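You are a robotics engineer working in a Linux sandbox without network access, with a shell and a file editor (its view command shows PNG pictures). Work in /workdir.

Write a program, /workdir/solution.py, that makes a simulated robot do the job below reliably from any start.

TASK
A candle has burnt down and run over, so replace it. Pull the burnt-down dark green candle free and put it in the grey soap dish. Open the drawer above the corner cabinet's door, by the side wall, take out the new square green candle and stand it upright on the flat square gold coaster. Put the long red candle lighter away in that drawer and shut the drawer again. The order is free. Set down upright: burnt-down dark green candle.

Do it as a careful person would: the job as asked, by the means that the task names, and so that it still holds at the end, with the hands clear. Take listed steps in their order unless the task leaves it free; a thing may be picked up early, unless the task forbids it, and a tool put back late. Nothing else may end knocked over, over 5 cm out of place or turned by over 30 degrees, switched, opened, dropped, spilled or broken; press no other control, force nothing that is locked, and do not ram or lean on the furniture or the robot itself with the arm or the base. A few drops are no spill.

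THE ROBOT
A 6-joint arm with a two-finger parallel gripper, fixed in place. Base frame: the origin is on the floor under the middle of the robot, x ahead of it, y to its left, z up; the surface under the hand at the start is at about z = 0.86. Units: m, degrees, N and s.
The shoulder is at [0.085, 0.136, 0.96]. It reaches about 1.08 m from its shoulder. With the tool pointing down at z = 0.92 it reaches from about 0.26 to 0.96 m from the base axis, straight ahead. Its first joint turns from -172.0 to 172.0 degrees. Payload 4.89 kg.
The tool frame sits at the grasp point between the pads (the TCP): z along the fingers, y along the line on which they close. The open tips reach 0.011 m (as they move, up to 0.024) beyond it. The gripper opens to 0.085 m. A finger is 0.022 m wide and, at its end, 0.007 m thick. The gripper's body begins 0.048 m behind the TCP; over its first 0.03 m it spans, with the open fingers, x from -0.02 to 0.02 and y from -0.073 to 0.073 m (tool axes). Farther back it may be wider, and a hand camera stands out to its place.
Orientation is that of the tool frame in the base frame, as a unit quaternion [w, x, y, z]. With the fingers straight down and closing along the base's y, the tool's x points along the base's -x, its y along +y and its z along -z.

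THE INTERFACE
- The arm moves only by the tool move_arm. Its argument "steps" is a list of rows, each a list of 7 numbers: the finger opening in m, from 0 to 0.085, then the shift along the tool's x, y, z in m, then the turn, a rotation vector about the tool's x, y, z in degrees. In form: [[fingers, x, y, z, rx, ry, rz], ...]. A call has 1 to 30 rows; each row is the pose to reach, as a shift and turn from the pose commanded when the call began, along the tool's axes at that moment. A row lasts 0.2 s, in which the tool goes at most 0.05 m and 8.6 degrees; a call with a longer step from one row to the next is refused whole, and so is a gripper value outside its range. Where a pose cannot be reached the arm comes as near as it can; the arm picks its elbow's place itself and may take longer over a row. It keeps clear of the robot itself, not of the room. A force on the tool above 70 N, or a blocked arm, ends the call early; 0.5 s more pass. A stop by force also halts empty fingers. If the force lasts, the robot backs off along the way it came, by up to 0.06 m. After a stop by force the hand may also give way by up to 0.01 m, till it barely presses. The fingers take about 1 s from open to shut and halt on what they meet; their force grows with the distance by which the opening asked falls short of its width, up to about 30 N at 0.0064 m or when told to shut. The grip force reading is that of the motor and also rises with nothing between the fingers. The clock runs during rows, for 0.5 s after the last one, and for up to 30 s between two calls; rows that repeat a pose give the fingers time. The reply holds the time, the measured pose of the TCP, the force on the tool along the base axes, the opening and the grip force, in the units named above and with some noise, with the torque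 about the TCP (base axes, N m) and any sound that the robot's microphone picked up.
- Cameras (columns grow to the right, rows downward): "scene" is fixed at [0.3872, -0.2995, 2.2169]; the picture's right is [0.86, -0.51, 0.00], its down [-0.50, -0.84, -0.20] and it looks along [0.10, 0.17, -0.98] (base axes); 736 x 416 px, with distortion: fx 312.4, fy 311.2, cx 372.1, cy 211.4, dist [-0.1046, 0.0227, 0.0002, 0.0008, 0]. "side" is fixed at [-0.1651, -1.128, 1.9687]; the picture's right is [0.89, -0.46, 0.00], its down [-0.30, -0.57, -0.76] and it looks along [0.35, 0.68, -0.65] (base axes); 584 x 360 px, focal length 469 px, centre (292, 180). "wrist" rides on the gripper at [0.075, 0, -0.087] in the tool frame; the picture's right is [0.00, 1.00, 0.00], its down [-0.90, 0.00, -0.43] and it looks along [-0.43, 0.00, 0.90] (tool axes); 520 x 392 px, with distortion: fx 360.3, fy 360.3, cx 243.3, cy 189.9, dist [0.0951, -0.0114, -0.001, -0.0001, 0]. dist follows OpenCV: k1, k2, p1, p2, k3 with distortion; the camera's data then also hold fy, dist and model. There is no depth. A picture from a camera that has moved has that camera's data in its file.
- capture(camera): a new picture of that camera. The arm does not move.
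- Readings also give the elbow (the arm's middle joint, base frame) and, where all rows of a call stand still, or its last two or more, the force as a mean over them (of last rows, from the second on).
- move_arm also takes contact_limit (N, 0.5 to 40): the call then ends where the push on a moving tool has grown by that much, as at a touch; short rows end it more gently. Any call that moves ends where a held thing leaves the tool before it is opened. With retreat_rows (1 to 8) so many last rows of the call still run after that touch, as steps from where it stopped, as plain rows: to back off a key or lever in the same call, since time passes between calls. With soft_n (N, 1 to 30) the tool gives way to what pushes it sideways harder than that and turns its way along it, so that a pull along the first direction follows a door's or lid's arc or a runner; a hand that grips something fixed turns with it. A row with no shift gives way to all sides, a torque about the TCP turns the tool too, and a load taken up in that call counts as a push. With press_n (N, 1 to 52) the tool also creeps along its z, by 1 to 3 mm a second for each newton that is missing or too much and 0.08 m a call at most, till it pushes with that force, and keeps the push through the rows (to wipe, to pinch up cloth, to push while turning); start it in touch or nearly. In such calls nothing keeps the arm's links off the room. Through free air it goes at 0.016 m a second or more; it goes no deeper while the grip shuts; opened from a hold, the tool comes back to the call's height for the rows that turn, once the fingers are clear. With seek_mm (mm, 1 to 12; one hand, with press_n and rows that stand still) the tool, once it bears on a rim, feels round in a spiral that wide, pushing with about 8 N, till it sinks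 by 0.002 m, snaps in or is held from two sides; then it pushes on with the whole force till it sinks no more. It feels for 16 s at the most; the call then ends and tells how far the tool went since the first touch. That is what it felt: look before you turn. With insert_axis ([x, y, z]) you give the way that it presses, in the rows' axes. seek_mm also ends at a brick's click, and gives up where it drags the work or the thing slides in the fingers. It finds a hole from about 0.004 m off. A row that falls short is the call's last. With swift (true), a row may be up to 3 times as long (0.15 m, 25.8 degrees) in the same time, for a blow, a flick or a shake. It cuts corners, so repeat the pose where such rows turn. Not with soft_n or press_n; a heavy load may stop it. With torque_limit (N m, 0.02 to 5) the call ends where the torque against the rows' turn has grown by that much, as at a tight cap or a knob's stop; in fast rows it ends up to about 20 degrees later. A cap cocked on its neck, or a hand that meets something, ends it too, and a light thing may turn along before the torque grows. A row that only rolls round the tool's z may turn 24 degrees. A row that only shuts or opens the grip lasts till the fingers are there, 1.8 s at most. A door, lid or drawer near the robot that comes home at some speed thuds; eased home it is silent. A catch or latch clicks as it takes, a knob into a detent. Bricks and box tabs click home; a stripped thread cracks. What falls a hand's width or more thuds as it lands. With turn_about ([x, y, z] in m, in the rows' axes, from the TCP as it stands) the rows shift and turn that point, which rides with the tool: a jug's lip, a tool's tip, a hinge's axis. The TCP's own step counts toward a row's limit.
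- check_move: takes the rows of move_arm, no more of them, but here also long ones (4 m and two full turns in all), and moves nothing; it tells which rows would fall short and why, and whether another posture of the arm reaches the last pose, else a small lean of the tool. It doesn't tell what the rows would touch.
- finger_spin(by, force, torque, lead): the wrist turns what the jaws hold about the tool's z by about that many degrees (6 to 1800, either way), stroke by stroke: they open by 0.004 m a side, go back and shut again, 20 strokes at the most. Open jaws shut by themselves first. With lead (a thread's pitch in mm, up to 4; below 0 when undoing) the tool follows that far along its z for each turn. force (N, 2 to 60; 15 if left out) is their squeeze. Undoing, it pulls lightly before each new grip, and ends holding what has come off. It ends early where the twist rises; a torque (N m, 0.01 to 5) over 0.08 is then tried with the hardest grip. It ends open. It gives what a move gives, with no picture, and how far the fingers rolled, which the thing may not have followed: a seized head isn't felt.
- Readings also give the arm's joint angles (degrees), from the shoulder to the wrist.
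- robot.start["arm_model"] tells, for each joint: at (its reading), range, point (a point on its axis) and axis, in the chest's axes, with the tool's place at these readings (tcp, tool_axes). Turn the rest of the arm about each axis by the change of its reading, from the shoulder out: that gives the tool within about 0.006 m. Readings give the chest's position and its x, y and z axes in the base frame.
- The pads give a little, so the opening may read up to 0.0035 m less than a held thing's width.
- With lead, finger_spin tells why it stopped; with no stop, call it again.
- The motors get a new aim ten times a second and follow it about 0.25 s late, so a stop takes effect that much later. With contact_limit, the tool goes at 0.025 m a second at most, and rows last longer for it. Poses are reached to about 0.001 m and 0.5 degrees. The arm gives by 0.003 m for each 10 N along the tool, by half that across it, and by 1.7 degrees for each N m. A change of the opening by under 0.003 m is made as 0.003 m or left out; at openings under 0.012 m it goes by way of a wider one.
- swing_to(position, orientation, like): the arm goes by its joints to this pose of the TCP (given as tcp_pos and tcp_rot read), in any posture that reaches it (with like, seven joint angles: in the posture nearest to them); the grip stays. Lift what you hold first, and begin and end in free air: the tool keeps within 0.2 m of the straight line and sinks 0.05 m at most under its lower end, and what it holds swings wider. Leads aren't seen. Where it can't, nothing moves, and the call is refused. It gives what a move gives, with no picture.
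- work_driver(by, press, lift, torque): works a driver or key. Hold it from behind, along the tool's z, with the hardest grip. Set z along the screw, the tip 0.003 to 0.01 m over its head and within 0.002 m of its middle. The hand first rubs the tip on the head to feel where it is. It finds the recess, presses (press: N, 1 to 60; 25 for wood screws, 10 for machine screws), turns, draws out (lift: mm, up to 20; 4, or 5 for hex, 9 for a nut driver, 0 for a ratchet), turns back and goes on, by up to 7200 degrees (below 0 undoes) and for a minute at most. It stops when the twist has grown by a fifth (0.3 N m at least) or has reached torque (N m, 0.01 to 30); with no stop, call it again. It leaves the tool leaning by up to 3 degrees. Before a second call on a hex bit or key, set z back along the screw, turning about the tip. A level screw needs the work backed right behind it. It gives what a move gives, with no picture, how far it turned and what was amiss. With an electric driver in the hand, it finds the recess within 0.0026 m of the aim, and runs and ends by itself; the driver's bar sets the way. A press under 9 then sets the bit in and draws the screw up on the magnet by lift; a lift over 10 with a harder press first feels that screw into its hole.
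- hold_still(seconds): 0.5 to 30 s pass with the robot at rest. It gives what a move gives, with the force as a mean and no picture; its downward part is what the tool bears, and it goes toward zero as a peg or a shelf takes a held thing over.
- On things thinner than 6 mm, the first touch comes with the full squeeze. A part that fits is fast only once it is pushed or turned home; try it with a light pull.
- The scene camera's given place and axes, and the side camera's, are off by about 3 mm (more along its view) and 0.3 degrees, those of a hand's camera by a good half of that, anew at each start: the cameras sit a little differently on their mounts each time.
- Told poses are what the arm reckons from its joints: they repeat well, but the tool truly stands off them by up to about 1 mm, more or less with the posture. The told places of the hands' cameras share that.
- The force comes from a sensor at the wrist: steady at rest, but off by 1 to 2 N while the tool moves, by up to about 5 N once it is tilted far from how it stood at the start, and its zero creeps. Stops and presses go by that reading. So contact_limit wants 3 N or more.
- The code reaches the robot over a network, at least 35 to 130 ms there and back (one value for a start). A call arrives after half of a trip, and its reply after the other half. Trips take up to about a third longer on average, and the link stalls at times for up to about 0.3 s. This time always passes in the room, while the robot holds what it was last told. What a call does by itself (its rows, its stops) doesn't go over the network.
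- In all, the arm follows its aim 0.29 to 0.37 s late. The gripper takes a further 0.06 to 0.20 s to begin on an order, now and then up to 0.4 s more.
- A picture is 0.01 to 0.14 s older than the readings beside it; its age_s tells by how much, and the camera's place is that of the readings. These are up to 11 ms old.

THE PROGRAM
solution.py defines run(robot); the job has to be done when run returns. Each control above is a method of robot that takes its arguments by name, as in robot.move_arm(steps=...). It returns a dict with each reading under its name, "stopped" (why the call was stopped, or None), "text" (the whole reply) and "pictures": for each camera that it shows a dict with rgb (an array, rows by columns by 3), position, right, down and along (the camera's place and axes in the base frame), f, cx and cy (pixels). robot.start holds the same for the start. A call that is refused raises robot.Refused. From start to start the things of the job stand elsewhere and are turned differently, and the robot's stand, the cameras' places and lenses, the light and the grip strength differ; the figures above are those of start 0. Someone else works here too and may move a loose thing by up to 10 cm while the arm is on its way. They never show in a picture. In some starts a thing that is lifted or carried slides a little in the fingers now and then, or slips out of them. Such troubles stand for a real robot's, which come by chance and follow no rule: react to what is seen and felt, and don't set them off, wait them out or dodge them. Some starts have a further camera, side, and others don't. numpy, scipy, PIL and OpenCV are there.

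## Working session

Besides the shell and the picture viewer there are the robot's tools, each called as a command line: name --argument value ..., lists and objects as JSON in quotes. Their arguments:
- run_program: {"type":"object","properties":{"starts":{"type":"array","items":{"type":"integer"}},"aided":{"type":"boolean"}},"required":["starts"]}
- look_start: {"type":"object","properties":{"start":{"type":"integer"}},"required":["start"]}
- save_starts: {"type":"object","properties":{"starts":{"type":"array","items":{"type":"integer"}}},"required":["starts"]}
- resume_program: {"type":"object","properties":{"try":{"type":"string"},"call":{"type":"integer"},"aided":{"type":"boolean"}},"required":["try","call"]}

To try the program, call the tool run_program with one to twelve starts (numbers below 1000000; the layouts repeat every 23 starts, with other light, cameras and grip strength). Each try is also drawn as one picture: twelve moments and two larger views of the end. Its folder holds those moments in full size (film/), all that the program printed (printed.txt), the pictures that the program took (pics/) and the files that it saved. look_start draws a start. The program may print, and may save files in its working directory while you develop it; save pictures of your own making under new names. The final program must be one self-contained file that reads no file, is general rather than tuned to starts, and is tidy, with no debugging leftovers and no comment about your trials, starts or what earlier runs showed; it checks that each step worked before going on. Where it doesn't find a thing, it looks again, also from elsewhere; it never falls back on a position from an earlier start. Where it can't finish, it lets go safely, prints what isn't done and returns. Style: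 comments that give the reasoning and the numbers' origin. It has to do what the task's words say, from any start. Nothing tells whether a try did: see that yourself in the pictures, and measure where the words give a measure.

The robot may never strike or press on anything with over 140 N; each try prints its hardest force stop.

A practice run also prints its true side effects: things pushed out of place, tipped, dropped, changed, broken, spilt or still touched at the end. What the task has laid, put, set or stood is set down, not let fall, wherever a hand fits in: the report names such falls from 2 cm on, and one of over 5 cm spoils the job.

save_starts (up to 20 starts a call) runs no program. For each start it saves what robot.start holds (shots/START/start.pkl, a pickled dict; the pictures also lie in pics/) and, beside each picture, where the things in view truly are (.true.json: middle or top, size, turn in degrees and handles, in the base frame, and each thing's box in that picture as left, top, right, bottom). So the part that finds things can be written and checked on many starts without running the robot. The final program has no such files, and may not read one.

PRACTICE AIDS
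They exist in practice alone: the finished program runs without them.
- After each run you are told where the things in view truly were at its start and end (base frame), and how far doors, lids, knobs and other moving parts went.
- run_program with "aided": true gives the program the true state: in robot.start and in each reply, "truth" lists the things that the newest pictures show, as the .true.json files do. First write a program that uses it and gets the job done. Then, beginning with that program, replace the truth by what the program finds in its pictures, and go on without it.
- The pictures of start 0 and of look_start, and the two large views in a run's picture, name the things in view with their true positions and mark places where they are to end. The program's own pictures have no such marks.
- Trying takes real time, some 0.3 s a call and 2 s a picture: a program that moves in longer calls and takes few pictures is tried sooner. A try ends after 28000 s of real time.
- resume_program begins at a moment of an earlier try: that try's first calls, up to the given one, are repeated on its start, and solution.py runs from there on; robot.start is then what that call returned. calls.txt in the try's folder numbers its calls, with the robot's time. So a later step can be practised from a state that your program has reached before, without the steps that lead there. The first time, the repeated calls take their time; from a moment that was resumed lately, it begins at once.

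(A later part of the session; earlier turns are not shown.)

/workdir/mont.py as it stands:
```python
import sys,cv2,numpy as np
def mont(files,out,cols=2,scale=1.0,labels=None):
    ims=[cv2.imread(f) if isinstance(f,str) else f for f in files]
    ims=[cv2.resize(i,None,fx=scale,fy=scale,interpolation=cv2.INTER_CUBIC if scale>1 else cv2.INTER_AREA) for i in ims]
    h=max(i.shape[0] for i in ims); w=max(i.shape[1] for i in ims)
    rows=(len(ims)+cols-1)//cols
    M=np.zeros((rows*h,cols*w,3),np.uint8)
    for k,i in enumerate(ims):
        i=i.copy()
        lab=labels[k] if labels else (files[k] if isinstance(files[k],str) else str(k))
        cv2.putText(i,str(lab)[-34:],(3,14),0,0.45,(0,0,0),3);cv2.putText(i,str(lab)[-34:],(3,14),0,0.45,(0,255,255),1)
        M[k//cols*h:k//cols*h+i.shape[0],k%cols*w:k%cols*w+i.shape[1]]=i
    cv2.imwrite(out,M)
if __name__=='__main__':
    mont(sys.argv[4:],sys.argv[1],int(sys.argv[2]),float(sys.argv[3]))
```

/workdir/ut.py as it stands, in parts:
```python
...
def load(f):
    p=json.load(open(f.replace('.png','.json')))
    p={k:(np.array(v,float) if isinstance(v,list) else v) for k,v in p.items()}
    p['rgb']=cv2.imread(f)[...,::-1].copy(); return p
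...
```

View /workdir/v/a.png

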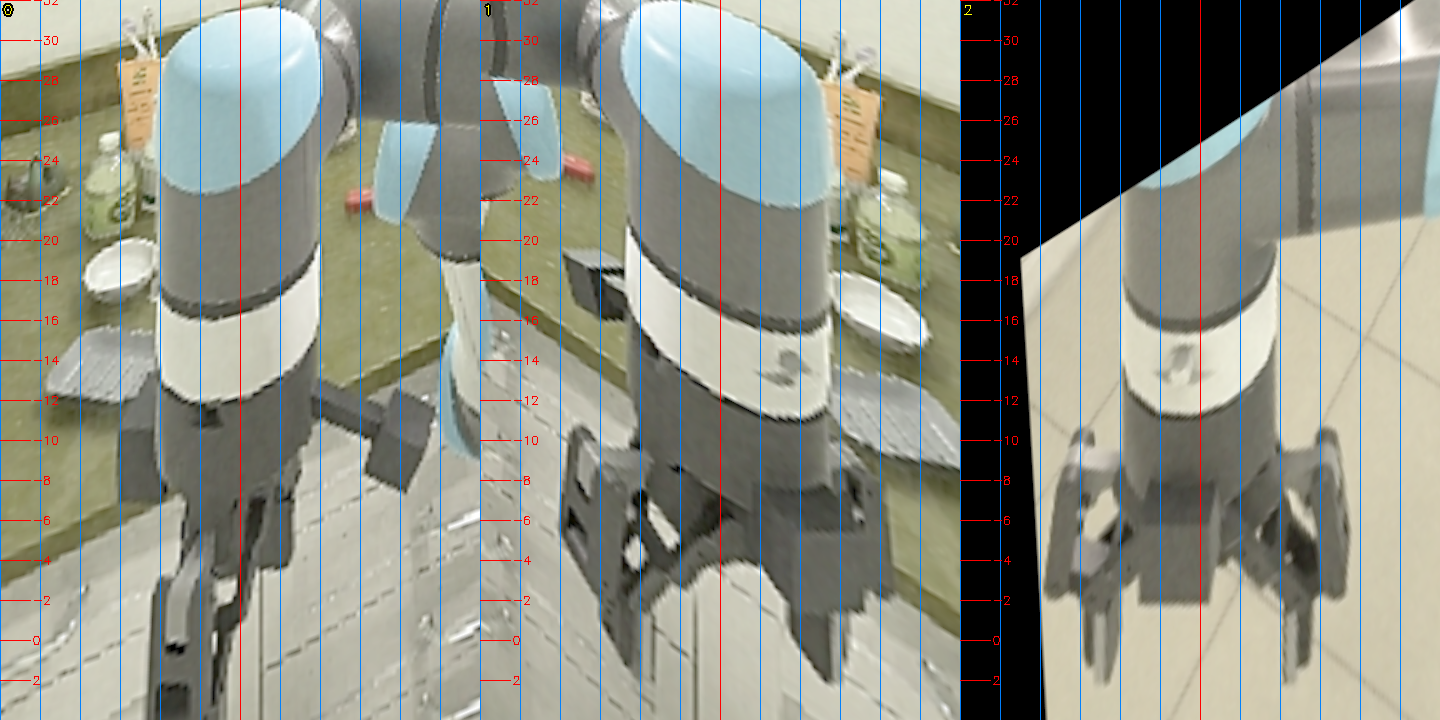

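```bash
cd /workdir; mkdir -p src; cat > src/a_geom.py <<'E'
import cv2
import numpy as np
from scipy import ndimage, optimize
from scipy.spatial.transform import Rotation

UP = np.array([0.0, 0.0, 1.0])


def unit(v):
    v = np.asarray(v, float)
    return v / np.linalg.norm(v)


def heading(degrees):
    """The level unit vector at this azimuth."""
    a = np.radians(degrees)
    return np.array([np.cos(a), np.sin(a), 0.0])


def azimuth(v):
    return float(np.degrees(np.arctan2(v[1], v[0])))


def wrap(degrees, period=360.0):
    return (degrees + period / 2) % period - period / 2


def turn(axis, degrees):
    return Rotation.from_rotvec(unit(axis) * degrees, degrees=True).as_matrix()


def at_height(p, z):
    return np.array([p[0], p[1], z])


def tool(toward, lean=0.0, roll=0.0):
    """Tool axes with the fingers leaning from straight down toward an azimuth.

    At roll 0 the jaws close level and the camera trails on the low side; at 180 it rides on top.
    """
    down = np.diag([-1.0, 1.0, -1.0])
    return turn(UP, toward) @ turn((0, 1, 0), -lean) @ down @ turn(UP, roll)


class Arm:
    """Closed-form kinematics of the arm in its elbow-up posture, sized from the robot's own model."""

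    def __init__(self, start):
        model = start["arm_model"]
        real = [i for i, a in enumerate(model["axis"]) if np.linalg.norm(a) > 0.5]
        point, axis = np.array(model["point"])[real], np.array(model["axis"])[real]
        self.real, self.limits = real, np.array(model["range"])[real]
        self.foot = np.array(start["chest position"]) + point[0]
        side = unit(axis[1])
        flat = point - np.outer(point @ side, side)
        self.upper, self.fore = np.linalg.norm(flat[2] - flat[1]), np.linalg.norm(flat[3] - flat[2])
        self.offset = (point[5] - point[0]) @ side
        self.wrist = np.linalg.norm(flat[5] - flat[3] - ((flat[5] - flat[3]) @ axis[5]) * axis[5])
        self.hand = abs((np.array(model["tcp"]) - point[4]) @ axis[5])

    def joints(self, p, R):
        """Joint angles of a tool pose, whatever their limits; None where the arm is too short."""
        z = R[:, 2]
        w = p - self.hand * z - self.foot
        radius = np.hypot(w[0], w[1])
        if radius <= self.offset:
            return None
        base = azimuth(w) - np.degrees(np.arcsin(self.offset / radius))
        out, side = heading(base), heading(base + 90)
        link = unit(np.cross(z, side))
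        w = w - self.wrist * link
        r, h = w @ out, w[2]
        bend = (r * r + h * h - self.upper ** 2 - self.fore ** 2) / (2 * self.upper * self.fore)
        if abs(bend) > 1:
            return None
        elbow = np.arccos(bend)
        lift = np.arctan2(r, h) - np.arctan2(self.fore * np.sin(elbow), self.upper + self.fore * bend)
        pitch = lift + elbow + np.arctan2(link[2], link @ out)
        roll = np.arctan2(z @ np.cross(R[:, 0], link), -link @ R[:, 0])
        return np.r_[base, np.degrees([lift, elbow, pitch, np.arccos(z @ side), roll])]

    def solve(self, p, R, elbow=10.0):
        """Joint angles within the limits and with the elbow still bent by `elbow`, else None."""
        q = self.joints(p, R)
        if q is None or q[2] < elbow or np.any(q < self.limits[:, 0] + 2) or np.any(q > self.limits[:, 1] - 2):
            return None
        return q

    def pose(self, q):
        out, side = heading(q[0]), heading(q[0] + 90)
        a, b, c, d = np.radians([q[1], q[1] + q[2], q[3] - q[1] - q[2], q[4]])
        link = np.cos(c) * out + np.sin(c) * UP
        z = np.cos(d) * side + np.sin(d) * np.cross(side, link)
        x = turn(z, q[5]) @ -link
        p = (self.foot + (self.upper * np.sin(a) + self.fore * np.sin(b)) * out + self.offset * side
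             + (self.upper * np.cos(a) + self.fore * np.cos(b)) * UP + self.wrist * link + self.hand * z)
        return p, np.column_stack([x, np.cross(z, x), z])
E
python3 - <<'E'
exec(open('/workdir/src/a_geom.py').read())
import pickle,re
np.set_printoptions(precision=3,suppress=True,linewidth=160)
for i in (0,3,9,18):
    s=pickle.load(open(f'/workdir/shots/{i}/start.pkl','rb'));A=Arm(s)
    print(A.foot,A.upper,A.fore,A.offset,A.wrist,A.hand)
for f in ('runs/003_start0/printed.txt','runs/004_start0/printed.txt'):
  for l in open(f):
    m=re.search(r' p \[(.*?)\] q \[(.*?)\]',l)
    if m:
        p=np.array(m[1].split(),float);q=np.array(m[2].split(),float)
        P,R=A.pose(q)
        print(((P-p)*1000).round(1),np.abs(A.joints(P,R)-q).max().round(3),end=' ')
print()
for c,az in [((0.938,0.271),9),((0.938,0.342),9),((0.973,0.306),9),((1.009,0.2),9),((0.422,0.905),54),((1.009,0.271),9),((0.572,0.855),54),((1.009,0.342),9),((1.009,0.412),9),((1.009,0.412),25)]:
    for lean in range(0,60):
        q=A.joints(np.array([*c,0.89]),tool(az,lean,180))
        if q is not None and q[2]>10: print(c,az,lean,q);break
E
```

```text
[0.06 0.   0.96] 0.42500140360252964 0.39198853164821224 0.13413477083162942 0.10002525069334033 0.24203885
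[0.06 0.   0.96] 0.42502531037188707 0.39207550130201846 0.13417770979663443 0.09997069158364372 0.24201247999999997
[0.06 0.   0.96] 0.42503763128171956 0.39194495770516075 0.1339991559274398 0.1000046041708486 0.24205882
[0.06 0.   0.96] 0.42499319097691773 0.39205369276763086 0.13395025461929116 0.09999177168068582 0.24201652
[-0.1 -0.4 -0.1] 0.0 [-0.3  0.3  0.6] 0.0 [ 0.1 -0.6  0.4] 0.0 [ 0.1 -0.5  0.6] 0.0 [-0.1 -0.5 -0.5] 0.0 [-0.1  0.7 -0. ] 0.0 [0.1 0.1 0.3] 0.0 [-0.4  0.1  0.6] 0.0 [-0.6  0.2 -0.5] 0.0 [ 0.2  0.1 -0. ] 0.0 [-0.3  0.4  0.3] 0.0 [-0.4  0.3 -0.3] 0.0 [-0.2 -0.   0.4] 0.0 [-0.1  0.6  0.2] 0.0 [-0.2  0.5 -0.3] 0.0 [-0.5  0.1  0.1] 0.0 [-0.2 -0.1  0.1] 0.0 [-0.4 -0.1  0. ] 0.0 [0.1 0.1 0.2] 0.0 [-0.6 -0.1  0.5] 0.0 [-0.1 -0.1  0.3] 0.0 [-0.1 -0.1 -0.4] 0.0 [ 0.2  0.  -0. ] 0.0 [-0.4 -0.2  0. ] 0.0 [-0.6 -0.4 -0.1] 0.0 [-0.1 -0.6 -0. ] 0.0 
(0.938, 0.271) 9 3 [  8.767  73.303  10.216  86.519  89.988 179.767]
(0.938, 0.342) 9 9 [  13.281   72.567   13.629   95.171   90.669 -175.771]
(0.973, 0.306) 9 14 [  10.632   73.104   14.407  101.505   90.395 -178.417]
(1.009, 0.2) 9 15 [  3.611  74.501  11.941 101.379  88.607 174.793]
(0.422, 0.905) 54 17 [  60.791   74.227   13.321  104.436   91.981 -173.503]
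(1.009, 0.271) 9 20 [  8.056  74.235  14.645 108.878  89.677 179.113]
(0.572, 0.855) 54 22 [ 51.089  75.689  12.582 110.246  88.91  177.301]
(1.009, 0.342) 9 26 [  12.564   76.318   13.225  115.499   91.561 -176.796]
(1.009, 0.412) 9 35 [  17.121   78.763   12.937  126.429   94.647 -173.333]
(1.009, 0.412) 25 33 [ 14.71   78.617  12.09  123.285  84.417 171.342]
```

```bash
cd /workdir; cat > src/b_hand.py <<'E'


class Trouble(Exception):
    """A step did not work out; the message says which and why."""


class Hand:
    """Moves the tool along paths given in the base frame and keeps the latest readings."""

    def __init__(self, robot):
        self.robot, self.arm = robot, Arm(robot.start)
        self.note(robot.start)
        self.opening = 0.085 if self.width > 0.08 else 0.0

    def note(self, reply):
        self.reply = reply
        w, x, y, z = reply["tcp_rot"]
        self.p, self.R = np.array(reply["tcp_pos"]), Rotation.from_quat([x, y, z, w]).as_matrix()
        self.q = np.array(reply["joint angles"])[self.arm.real]
        self.width, self.force = reply["gripper_width"], np.array(reply["wrist_force"])
        self.stopped = reply["stopped"]
        return reply

    def follow(self, poses, **options):
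        """Runs through the poses, one to a row. False if a call was stopped on the way."""
        while poses:
            rows = []
            for p, R in poses[:30]:
                spin = Rotation.from_matrix(self.R.T @ R).as_rotvec(degrees=True)
                if rows and np.linalg.norm(spin) > 165:
                    break
                rows.append([float(x) for x in (self.opening, *(self.R.T @ (p - self.p)), *spin)])
            poses = poses[len(rows):]
            self.note(self.robot.move_arm(steps=rows, **options))
            LOG(self, 'move')
            if self.stopped:
                return False
        return True

    def line(self, p, R=None, step=0.03, **options):
        R = self.R if R is None else R
        spin = Rotation.from_matrix(self.R.T @ R).as_rotvec()
        n = int(max(1, np.ceil(np.linalg.norm(p - self.p) / step), np.ceil(np.degrees(np.linalg.norm(spin)) / 5)))
        return self.follow([(self.p + (p - self.p) * k / n, self.R @ Rotation.from_rotvec(spin * k / n).as_matrix())
                            for k in range(1, n + 1)], **options)

    def travel(self, *stops, step=0.04):
        """Goes through the poses on straight lines, turning as the joints do so that the wrist never unwinds."""
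        fine, p0, q0 = [], self.p, self.q
        for p1, R1 in stops:
            q1 = self.arm.solve(p1, R1, elbow=4)
            if q1 is None:
                raise Trouble("a pose is out of reach")
            for t in np.linspace(0, 1, 201)[1:]:
                swung, R = self.arm.pose(q0 + (q1 - q0) * t)
                straight = p0 + (p1 - p0) * t
                # Where the line leaves the arm's reach, keep as near to it as the reach allows.
                share = next((s for s in np.linspace(0, 1, 21)
                              if self.arm.solve(straight + (swung - straight) * s, R, elbow=4) is not None), 1)
                fine.append((straight + (swung - straight) * share, R))
            p0, q0 = p1, q1
        poses, (p, R) = [], (self.p, self.R)
        for (p1, R1), (p2, R2) in zip(fine, fine[1:]):
            if np.linalg.norm(p2 - p) > step or np.trace(R.T @ R2) < 1 + 2 * np.cos(np.radians(7)):
                p, R = p1, R1
                poses.append((p, R))
        return self.follow(poses + [fine[-1]])

    def grip(self, opening):
        self.opening = opening
        self.note(self.robot.move_arm(steps=[[float(opening), 0, 0, 0, 0, 0, 0]] * 2))
        LOG(self, 'grip')
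        return self.width

    def look(self, camera="wrist"):
        reply = self.robot.capture(camera=camera)
        self.truth = reply.get("truth")
        return reply["pictures"][camera]
E
cat > src/z_log.py <<'E'


np.set_printoptions(precision=4,suppress=True,linewidth=200)
def LOG(s,tag):
    r=s.reply
    print(tag,'t',r['time'],'p',s.p,'q',s.q,'F',r['wrist_force'],'M',r['moment'],'w',r['gripper_width'],'gf',r['gripper_force'],'stop',r['stopped'],*[l for l in r['text'].split('\n') if l.split(':')[0] not in ('time','tcp_pos','tcp_rot','wrist_force','moment','gripper_width','gripper_force','joint angles','elbow','chest position','chest axes',"joints allow a turn about the tool's z of")])
def truth(T,name):
    for t in T:
        if t['name']==name: return t
E
cat src/a_geom.py src/b_hand.py src/z_log.py > solution.py; cat >> solution.py <<'E'
def far_grasp(arm,c,face):
    best=None
    for skew in range(-12,13):
        for lean in range(10,50):
            R=tool(face+skew,lean,180)
            if arm.solve(c,R,elbow=12) is not None:
                cost=abs(skew)+lean*0.3
                if best is None or cost<best[0]: best=(cost,face+skew,lean)
                break
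    return best[1:]
def run(robot):
    h=Hand(robot); T=robot.start['truth']
    t=truth(T,'burnt-down candle'); c=at_height(t['centre'],0.89); face=t['yaw']+90
    c=c-0.005*heading(face)
    az,lean=far_grasp(h.arm,c,face); print(az,lean)
    R=tool(az,lean,180)
    def over(p):
        for l in range(lean,70):
            if h.arm.solve(p,tool(az,l,180),elbow=10) is not None: return p,tool(az,l,180)
    h.travel((at_height(h.p,1.12),h.R),over(at_height(c,1.1)-0.25*heading(face+25)))
    h.travel(over(c+0.15*UP-0.06*heading(az))); h.look()
    h.travel(over(c+0.07*UP-0.03*heading(az))); h.look()
    h.line(c,R,contact_limit=6); h.look(); h.look('side')
    h.grip(0.0); h.look()
    for k in range(6):
        h.line(h.p+0.004*UP-0.002*heading(az))
    h.look()
    h.line(*over(c+0.1*UP-0.03*heading(az))); h.look()
    for t in h.truth: print(t)
E
```

```text
(no output)
```

run_program --starts '[0,3]' --aided true

```text
start 0: the program ran to its end; ended at 25 s after 19 calls; force stops 0; side effects: stub is still touched; picture: runs/006_start0/film.png
truly, at the start (base frame, m): burnt-down candle middle [0.938, 0.271, 0.894], turned -81.0 degrees; soap dish middle [0.537, -0.031, 0.872], turned 8.0 degrees; corner cabinet drawer middle [0.817, 0.032, 0.737], slid to 0.0 (shut 0.0, open 0.615); candle coaster middle [0.938, 0.273, 0.861], turned -81.0 degrees; candle lighter middle [0.327, 0.41, 0.87], turned 67.0 degrees; small dish middle [0.707, 0.149, 0.875], turned -45.0 degrees; plastic scraper middle [0.586, 0.254, 0.867], turned -41.0 degrees; bath oil cap middle [0.799, 0.247, 0.975], turned -80.0 degrees; soap pump middle [0.755, 0.301, 1.003], slid to -0.0 (shut 0.0, open 0.009); bath oil bottle middle [0.799, 0.247, 0.919],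 turned -80.0 degrees; mouthwash cap middle [0.732, 0.35, 0.97], turned -85.0 degrees; hand soap bottle middle [0.757, 0.301, 0.924], turned -72.0 degrees; hair dryer middle [0.923, 0.019, 0.883], turned -45.0 degrees; mouthwash bottle middle [0.732, 0.35, 0.918], turned -85.0 degrees
truly, at the end (base frame, m): burnt-down candle middle [0.916, 0.261, 0.981], turned -79.0 degrees; soap dish middle [0.537, -0.031, 0.872], turned 8.0 degrees; corner cabinet drawer middle [0.817, 0.032, 0.737], slid to 0.0 (shut 0.0, open 0.615); candle coaster middle [0.938, 0.273, 0.861], turned -81.0 degrees; candle lighter middle [0.327, 0.41, 0.87], turned 67.0 degrees; bath oil bottle middle [0.799, 0.247, 0.919], turned -80.0 degrees; wax drip middle [0.925, 0.309, 0.861], turned -81.0 degrees; wax slab middle [0.953, 0.214, 0.865], turned -81.0 degrees; face wash tube middle [0.849, 0.385, 0.935], turned 164.0 degrees; soap pump middle [0.755, 0.301, 1.003], slid to -0.0 (shut 0.0, open 0.009); wax run middle [1.018, 0.274, 0.862], turned -81.0 degrees; hand soap bottle middle [0.757, 0.301, 0.924], turned -72.0 degrees; tube cap middle [0.849, 0.385, 0.87], turned 164.0 degrees; toothbrush middle [0.864, 0.442, 0.959], turned -157.0 degrees; mouthwash cap middle [0.732, 0.35, 0.97], turned -85.0 degrees; toothbrush middle [0.876, 0.454, 0.95], turned -175.0 degrees
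truly, parts that move: corner cabinet drawer slides from 0 (shut) to 615 (open) mm: 0 at the start, 0 to 0 on the way, 0 at the end; soap pump slides from 0 (shut) to 9 (open) mm: -0 at the start, -0 to -0 on the way, -0 at the end
t 24.9 p [0.9038 0.2616 0.9908] q [  8.1  53.1  37.4 100.4  88.5 172.4] F [0.4, -0.3, -0.9] M [0.07, 0.11, 0.0] w 0.0567 gf 28.1 stop None
{'name': 'burnt-down candle', 'centre': [0.916, 0.261, 0.981], 'size': [0.063, 0.06, 0.064], 'yaw': -79.0, 'tilt': 1, 'foot_top_z': [0.949, 1.014]}
{'name': 'soap dish', 'centre': [0.537, -0.031, 0.872], 'size': [0.125, 0.09, 0.024], 'yaw': 8.0, 'tilt': 0, 'foot_top_z': [0.86, 0.884]}
{'name': 'corner cabinet drawer', 'centre': [0.817, 0.032, 0.737], 'handles': [[0.596, -0.189, 0.756]], 'moves': 'slides', 'axis': [-0.71, -0.71, 0.0], 'now': 0.0, 'shut_open': [0.0, 0.615]}
{'name': 'candle coaster', 'centre': [0.938, 0.273, 0.861], 'size': [0.064, 0.064, 0.002], 'yaw': -81.0, 'tilt': 0, 'foot_top_z': [0.86, 0.862]}
{'name': 'candle lighter', 'centre': [0.327, 0.41, 0.87], 'size': [0.223, 0.028, 0.02], 'yaw': 67.0, 'tilt': 0, 'foot_top_z': [0.86, 0.88]}
{'name': 'bath oil cap', 'centre': [0.799, 0.247, 0.975], 'size': [0.023, 0.023, 0.012], 'yaw': -80.0, 'tilt': 0, 'foot_top_z': [0.969, 0.981]}
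{'name': 'bath oil bottle', 'centre': [0.799, 0.247, 0.919], 'size': [0.061, 0.061, 0.118], 'yaw': -80.0, 'tilt': 0, 'foot_top_z': [0.86, 0.977]}
{'name': 'wax drip', 'centre': [0.925, 0.309, 0.861], 'size': [0.012, 0.023, 0.001], 'yaw': -81.0, 'tilt': 0, 'foot_top_z': [0.86, 0.862]}
{'name': 'wax slab', 'centre': [0.953, 0.214, 0.865], 'size': [0.056, 0.119, 0.009], 'yaw': -81.0, 'tilt': 0, 'foot_top_z': [0.86, 0.869]}
{'name': 'face wash tube', 'centre': [0.849, 0.385, 0.935], 'size': [0.07, 0.039, 0.132], 'yaw': 164.0, 'tilt': 180, 'foot_top_z': [0.869, 1.001]}
{'name': 'soap pump', 'centre': [0.755, 0.301, 1.003], 'handles': [[0.757, 0.301, 1.01]], 'moves': 'slides', 'axis': [0.0, 0.0, -1.0], 'now': -0.0, 'shut_open': [0.0, 0.009]}
{'name': 'wax run', 'centre': [1.018, 0.274, 0.862], 'size': [0.046, 0.047, 0.003], 'yaw': -81.0, 'tilt': 0, 'foot_top_z': [0.86, 0.863]}
{'name': 'hand soap bottle', 'centre': [0.757, 0.301, 0.924], 'size': [0.052, 0.052, 0.128], 'yaw': -72.0, 'tilt': 0, 'foot_top_z': [0.86, 0.988]}
{'name': 'tube cap', 'centre': [0.849, 0.385, 0.87], 'size': [0.039, 0.038, 0.021], 'yaw': 164.0, 'tilt': 180, 'foot_top_z': [0.86, 0.881]}
{'name': 'toothbrush', 'centre': [0.864, 0.442, 0.959], 'size': [0.016, 0.011, 0.188], 'yaw': -157.0, 'tilt': 10, 'foot_top_z': [0.865, 1.053]}
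{'name': 'mouthwash cap', 'centre': [0.732, 0.35, 0.97], 'size': [0.028, 0.028, 0.02], 'yaw': -85.0, 'tilt': 0, 'foot_top_z': [0.96, 0.98]}

start 3: the program crashed; ended at 0 s after 0 calls; force stops 0; side effects: none; picture: runs/006_start3/film.png
truly, at the start (base frame, m): burnt-down candle middle [1.009, 0.412, 0.894], turned -81.0 degrees; soap dish middle [0.578, 0.303, 0.872], turned -87.0 degrees; corner cabinet drawer middle [0.887, 0.173, 0.737], slid to 0.0 (shut 0.0, open 0.615); candle coaster middle [1.008, 0.414, 0.861], turned -81.0 degrees; candle lighter middle [0.282, 0.52, 0.87], turned -157.0 degrees; vanity light switch middle [0.732, -0.378, 1.175], turned to 25.0 degrees (shut -25.0, open 25.0)
truly, at the end (base frame, m): burnt-down candle middle [1.009, 0.412, 0.894], turned -81.0 degrees; soap dish middle [0.578, 0.303, 0.872], turned -87.0 degrees; corner cabinet drawer middle [0.887, 0.173, 0.737], slid to 0.0 (shut 0.0, open 0.615); candle coaster middle [1.008, 0.414, 0.861], turned -81.0 degrees; candle lighter middle [0.282, 0.52, 0.87], turned -157.0 degrees; vanity light switch middle [0.732, -0.378, 1.175], turned to 25.0 degrees (shut -25.0, open 25.0)
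truly, parts that move: corner cabinet drawer slides from 0 (shut) to 615 (open) mm: 0 at the start, 0 to 0 on the way, 0 at the end; vanity light switch turns from -25 (shut) to 25 (open) degrees: 25 at the start, 25 to 25 on the way, 25 at the end
8.0 34
Traceback (most recent call last):
  File "solution.py", line 204, in run
    h.travel((at_height(h.p,1.12),h.R),over(at_height(c,1.1)-0.25*heading(face+25)))
    ~~~~~~~~^^^^^^^^^^^^^^^^^^^^^^^^^^^^^^^^^^^^^^^^^^^^^^^^^^^^^^^^^^^^^^^^^^^^^^^^
  File "solution.py", line 147, in travel
    for p1, R1 in stops:
        ^^^^^^
TypeError: cannot unpack non-iterable NoneType object
```

```bash
cd /workdir; grep -v "^{" runs/006_start0/printed.txt | cut -c1-220; python3 mont.py v/a.png 3 0.9 $(ls runs/006_start0/pics/*wrist.png | tail -n +2)
```

```text
16.0 10
move t 6.3 p [0.7262 0.1304 1.0998] q [ -1.4  18.4  77.6 105.6  87.  162.9] F [-0.3, -0.4, -0.2] M [0.02, -0.04, 0.03] w 0.0852 gf 0.1 stop None
move t 8.4 p [0.8751 0.2538 1.0396] q [  7.8  46.9  41.6  98.4  88.6 172. ] F [0.3, -0.4, 0.1] M [0.06, 0.03, 0.02] w 0.0852 gf 0.1 stop None
move t 10.0 p [0.9041 0.2622 0.9607] q [  8.1  53.5  41.  104.4  88.6 172.3] F [0.2, 0.2, 0.4] M [-0.03, 0.07, 0.02] w 0.0852 gf 0.0 stop None
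move t 13.9 p [0.9327 0.2697 0.89  ] q [  8.4  61.6  36.  107.5  88.6 172.5] F [0.1, -0.5, 0.1] M [0.08, 0.04, 0.04] w 0.0852 gf 0.0 stop None
grip t 16.9 p [0.9329 0.2712 0.891 ] q [  8.4  61.5  35.9 107.5  88.4 172.7] F [-0.8, 3.0, 1.9] M [-0.01, 0.04, -0.07] w 0.0624 gf 29.5 stop None mean force: [-0.47, 1.75, 1.23]
move t 17.9 p [0.9327 0.2712 0.8911] q [  8.5  61.3  36.3 107.8  88.6 173.1] F [4.7, 4.8, -4.4] M [-0.05, -0.14, -0.25] w 0.0624 gf 28.6 stop None
move t 18.9 p [0.9322 0.2711 0.8914] q [  8.5  60.8  37.4 108.9  88.9 173.7] F [13.7, 7.7, -11.0] M [-0.14, -0.37, -0.6] w 0.0621 gf 27.8 stop None
move t 19.8 p [0.9304 0.2706 0.8952] q [  8.5  60.3  37.7 108.6  88.6 173.9] F [12.5, 9.4, -12.0] M [0.01, -0.33, -0.71] w 0.0612 gf 26.7 stop None
move t 21.5 p [0.9255 0.2682 0.9067] q [  8.3  59.6  37.3 106.6  88.4 172.6] F [-0.3, 3.5, 0.9] M [0.09, 0.1, -0.01] w 0.0567 gf 28.5 stop None
move t 22.5 p [0.9237 0.2668 0.9096] q [  8.3  59.   38.  106.8  88.6 172.6] F [0.7, 0.5, -1.0] M [-0.04, 0.14, 0.0] w 0.0567 gf 28.4 stop None
move t 23.4 p [0.9221 0.2667 0.9137] q [  8.3  58.6  38.2 106.6  88.6 172.6] F [0.4, 0.0, -1.1] M [0.02, 0.08, 0.01] w 0.0567 gf 28.6 stop None
move t 24.9 p [0.9038 0.2616 0.9908] q [  8.1  53.1  37.4 100.4  88.5 172.4] F [0.4, -0.3, -0.9] M [0.07, 0.11, 0.0] w 0.0567 gf 28.1 stop None
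```

View /workdir/v/a.png

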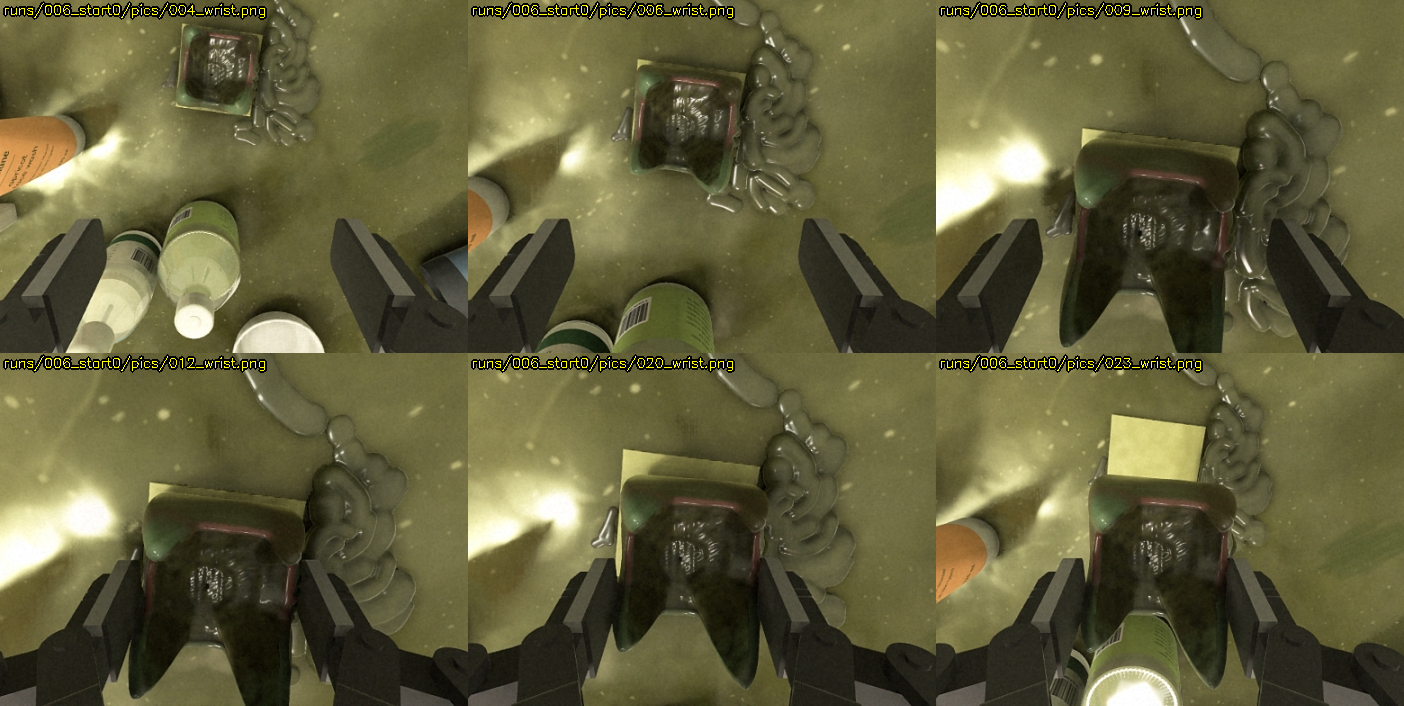

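```bash
cd /workdir; sed -i 's/self.limits\[:, 0\] + 2) or np.any(q > self.limits\[:, 1\] - 2)/self.limits[:, 0] + 1) or np.any(q > self.limits[:, 1] - 1)/' src/a_geom.py
cat src/a_geom.py src/b_hand.py src/z_log.py > solution.py; cat >> solution.py <<'E'
def far_grasp(arm,c,face):
    best=None
    for skew in range(-12,13):
        for lean in range(10,50):
            R=tool(face+skew,lean,180)
            if arm.solve(c,R,elbow=12) is not None:
                cost=abs(skew)+lean*0.3
                if best is None or cost<best[0]: best=(cost,face+skew,lean)
                break
    return best[1:]
def run(robot):
    h=Hand(robot); T=robot.start['truth']
    mode={8:'pull',44:'twist',25:'rock',129:'side',112:'twistback'}.get(int(truth(T,'soap dish')['yaw']),'pull'); print(mode)
    t=truth(T,'burnt-down candle'); c=at_height(t['centre'],0.89); face=t['yaw']+90; c0=c.copy()
    c=c-0.005*heading(face)
    az,lean=far_grasp(h.arm,c,face); print(az,lean)
    R=tool(az,lean,180)
    def over(p):
        for da in range(0,40):
          for l in range(lean,70):
            a=az+da*np.sign(h.arm.joints(c,R)[5])
            if h.arm.solve(p,tool(a,l,180),elbow=10) is not None: return p,tool(a,l,180)
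    h.travel((at_height(h.p,1.12),h.R),over(at_height(c,1.1)-0.25*heading(face+25)))
    h.travel(over(c+0.15*UP-0.06*heading(az)))
    h.travel(over(c+0.07*UP-0.03*heading(az)))
    h.line(c,R,contact_limit=6)
    h.grip(0.0)
    for k in range(10):
        if mode=='pull': h.line(h.p+0.002*UP)
        elif mode=='twist': h.line(h.p,turn(UP,1.2)@h.R)
        elif mode=='twistback': h.line(h.p,turn(UP,-1.)@h.R) if k<2 else h.line(h.p+0.002*UP)
        elif mode=='side': h.line(h.p+0.001*heading(face+90)+0.0005*UP)
        elif mode=='rock':
            piv=at_height(c0,0.862)+0.03*heading(face+90); Q=turn(heading(face),-1.2); h.line(piv+Q@(h.p-piv),Q@h.R)
    h.line(*over(c+0.1*UP-0.03*heading(az))); h.look()
    print(truth(h.truth,'burnt-down candle'),truth(h.truth,'candle coaster'))
E
```

```text
(no output)
```

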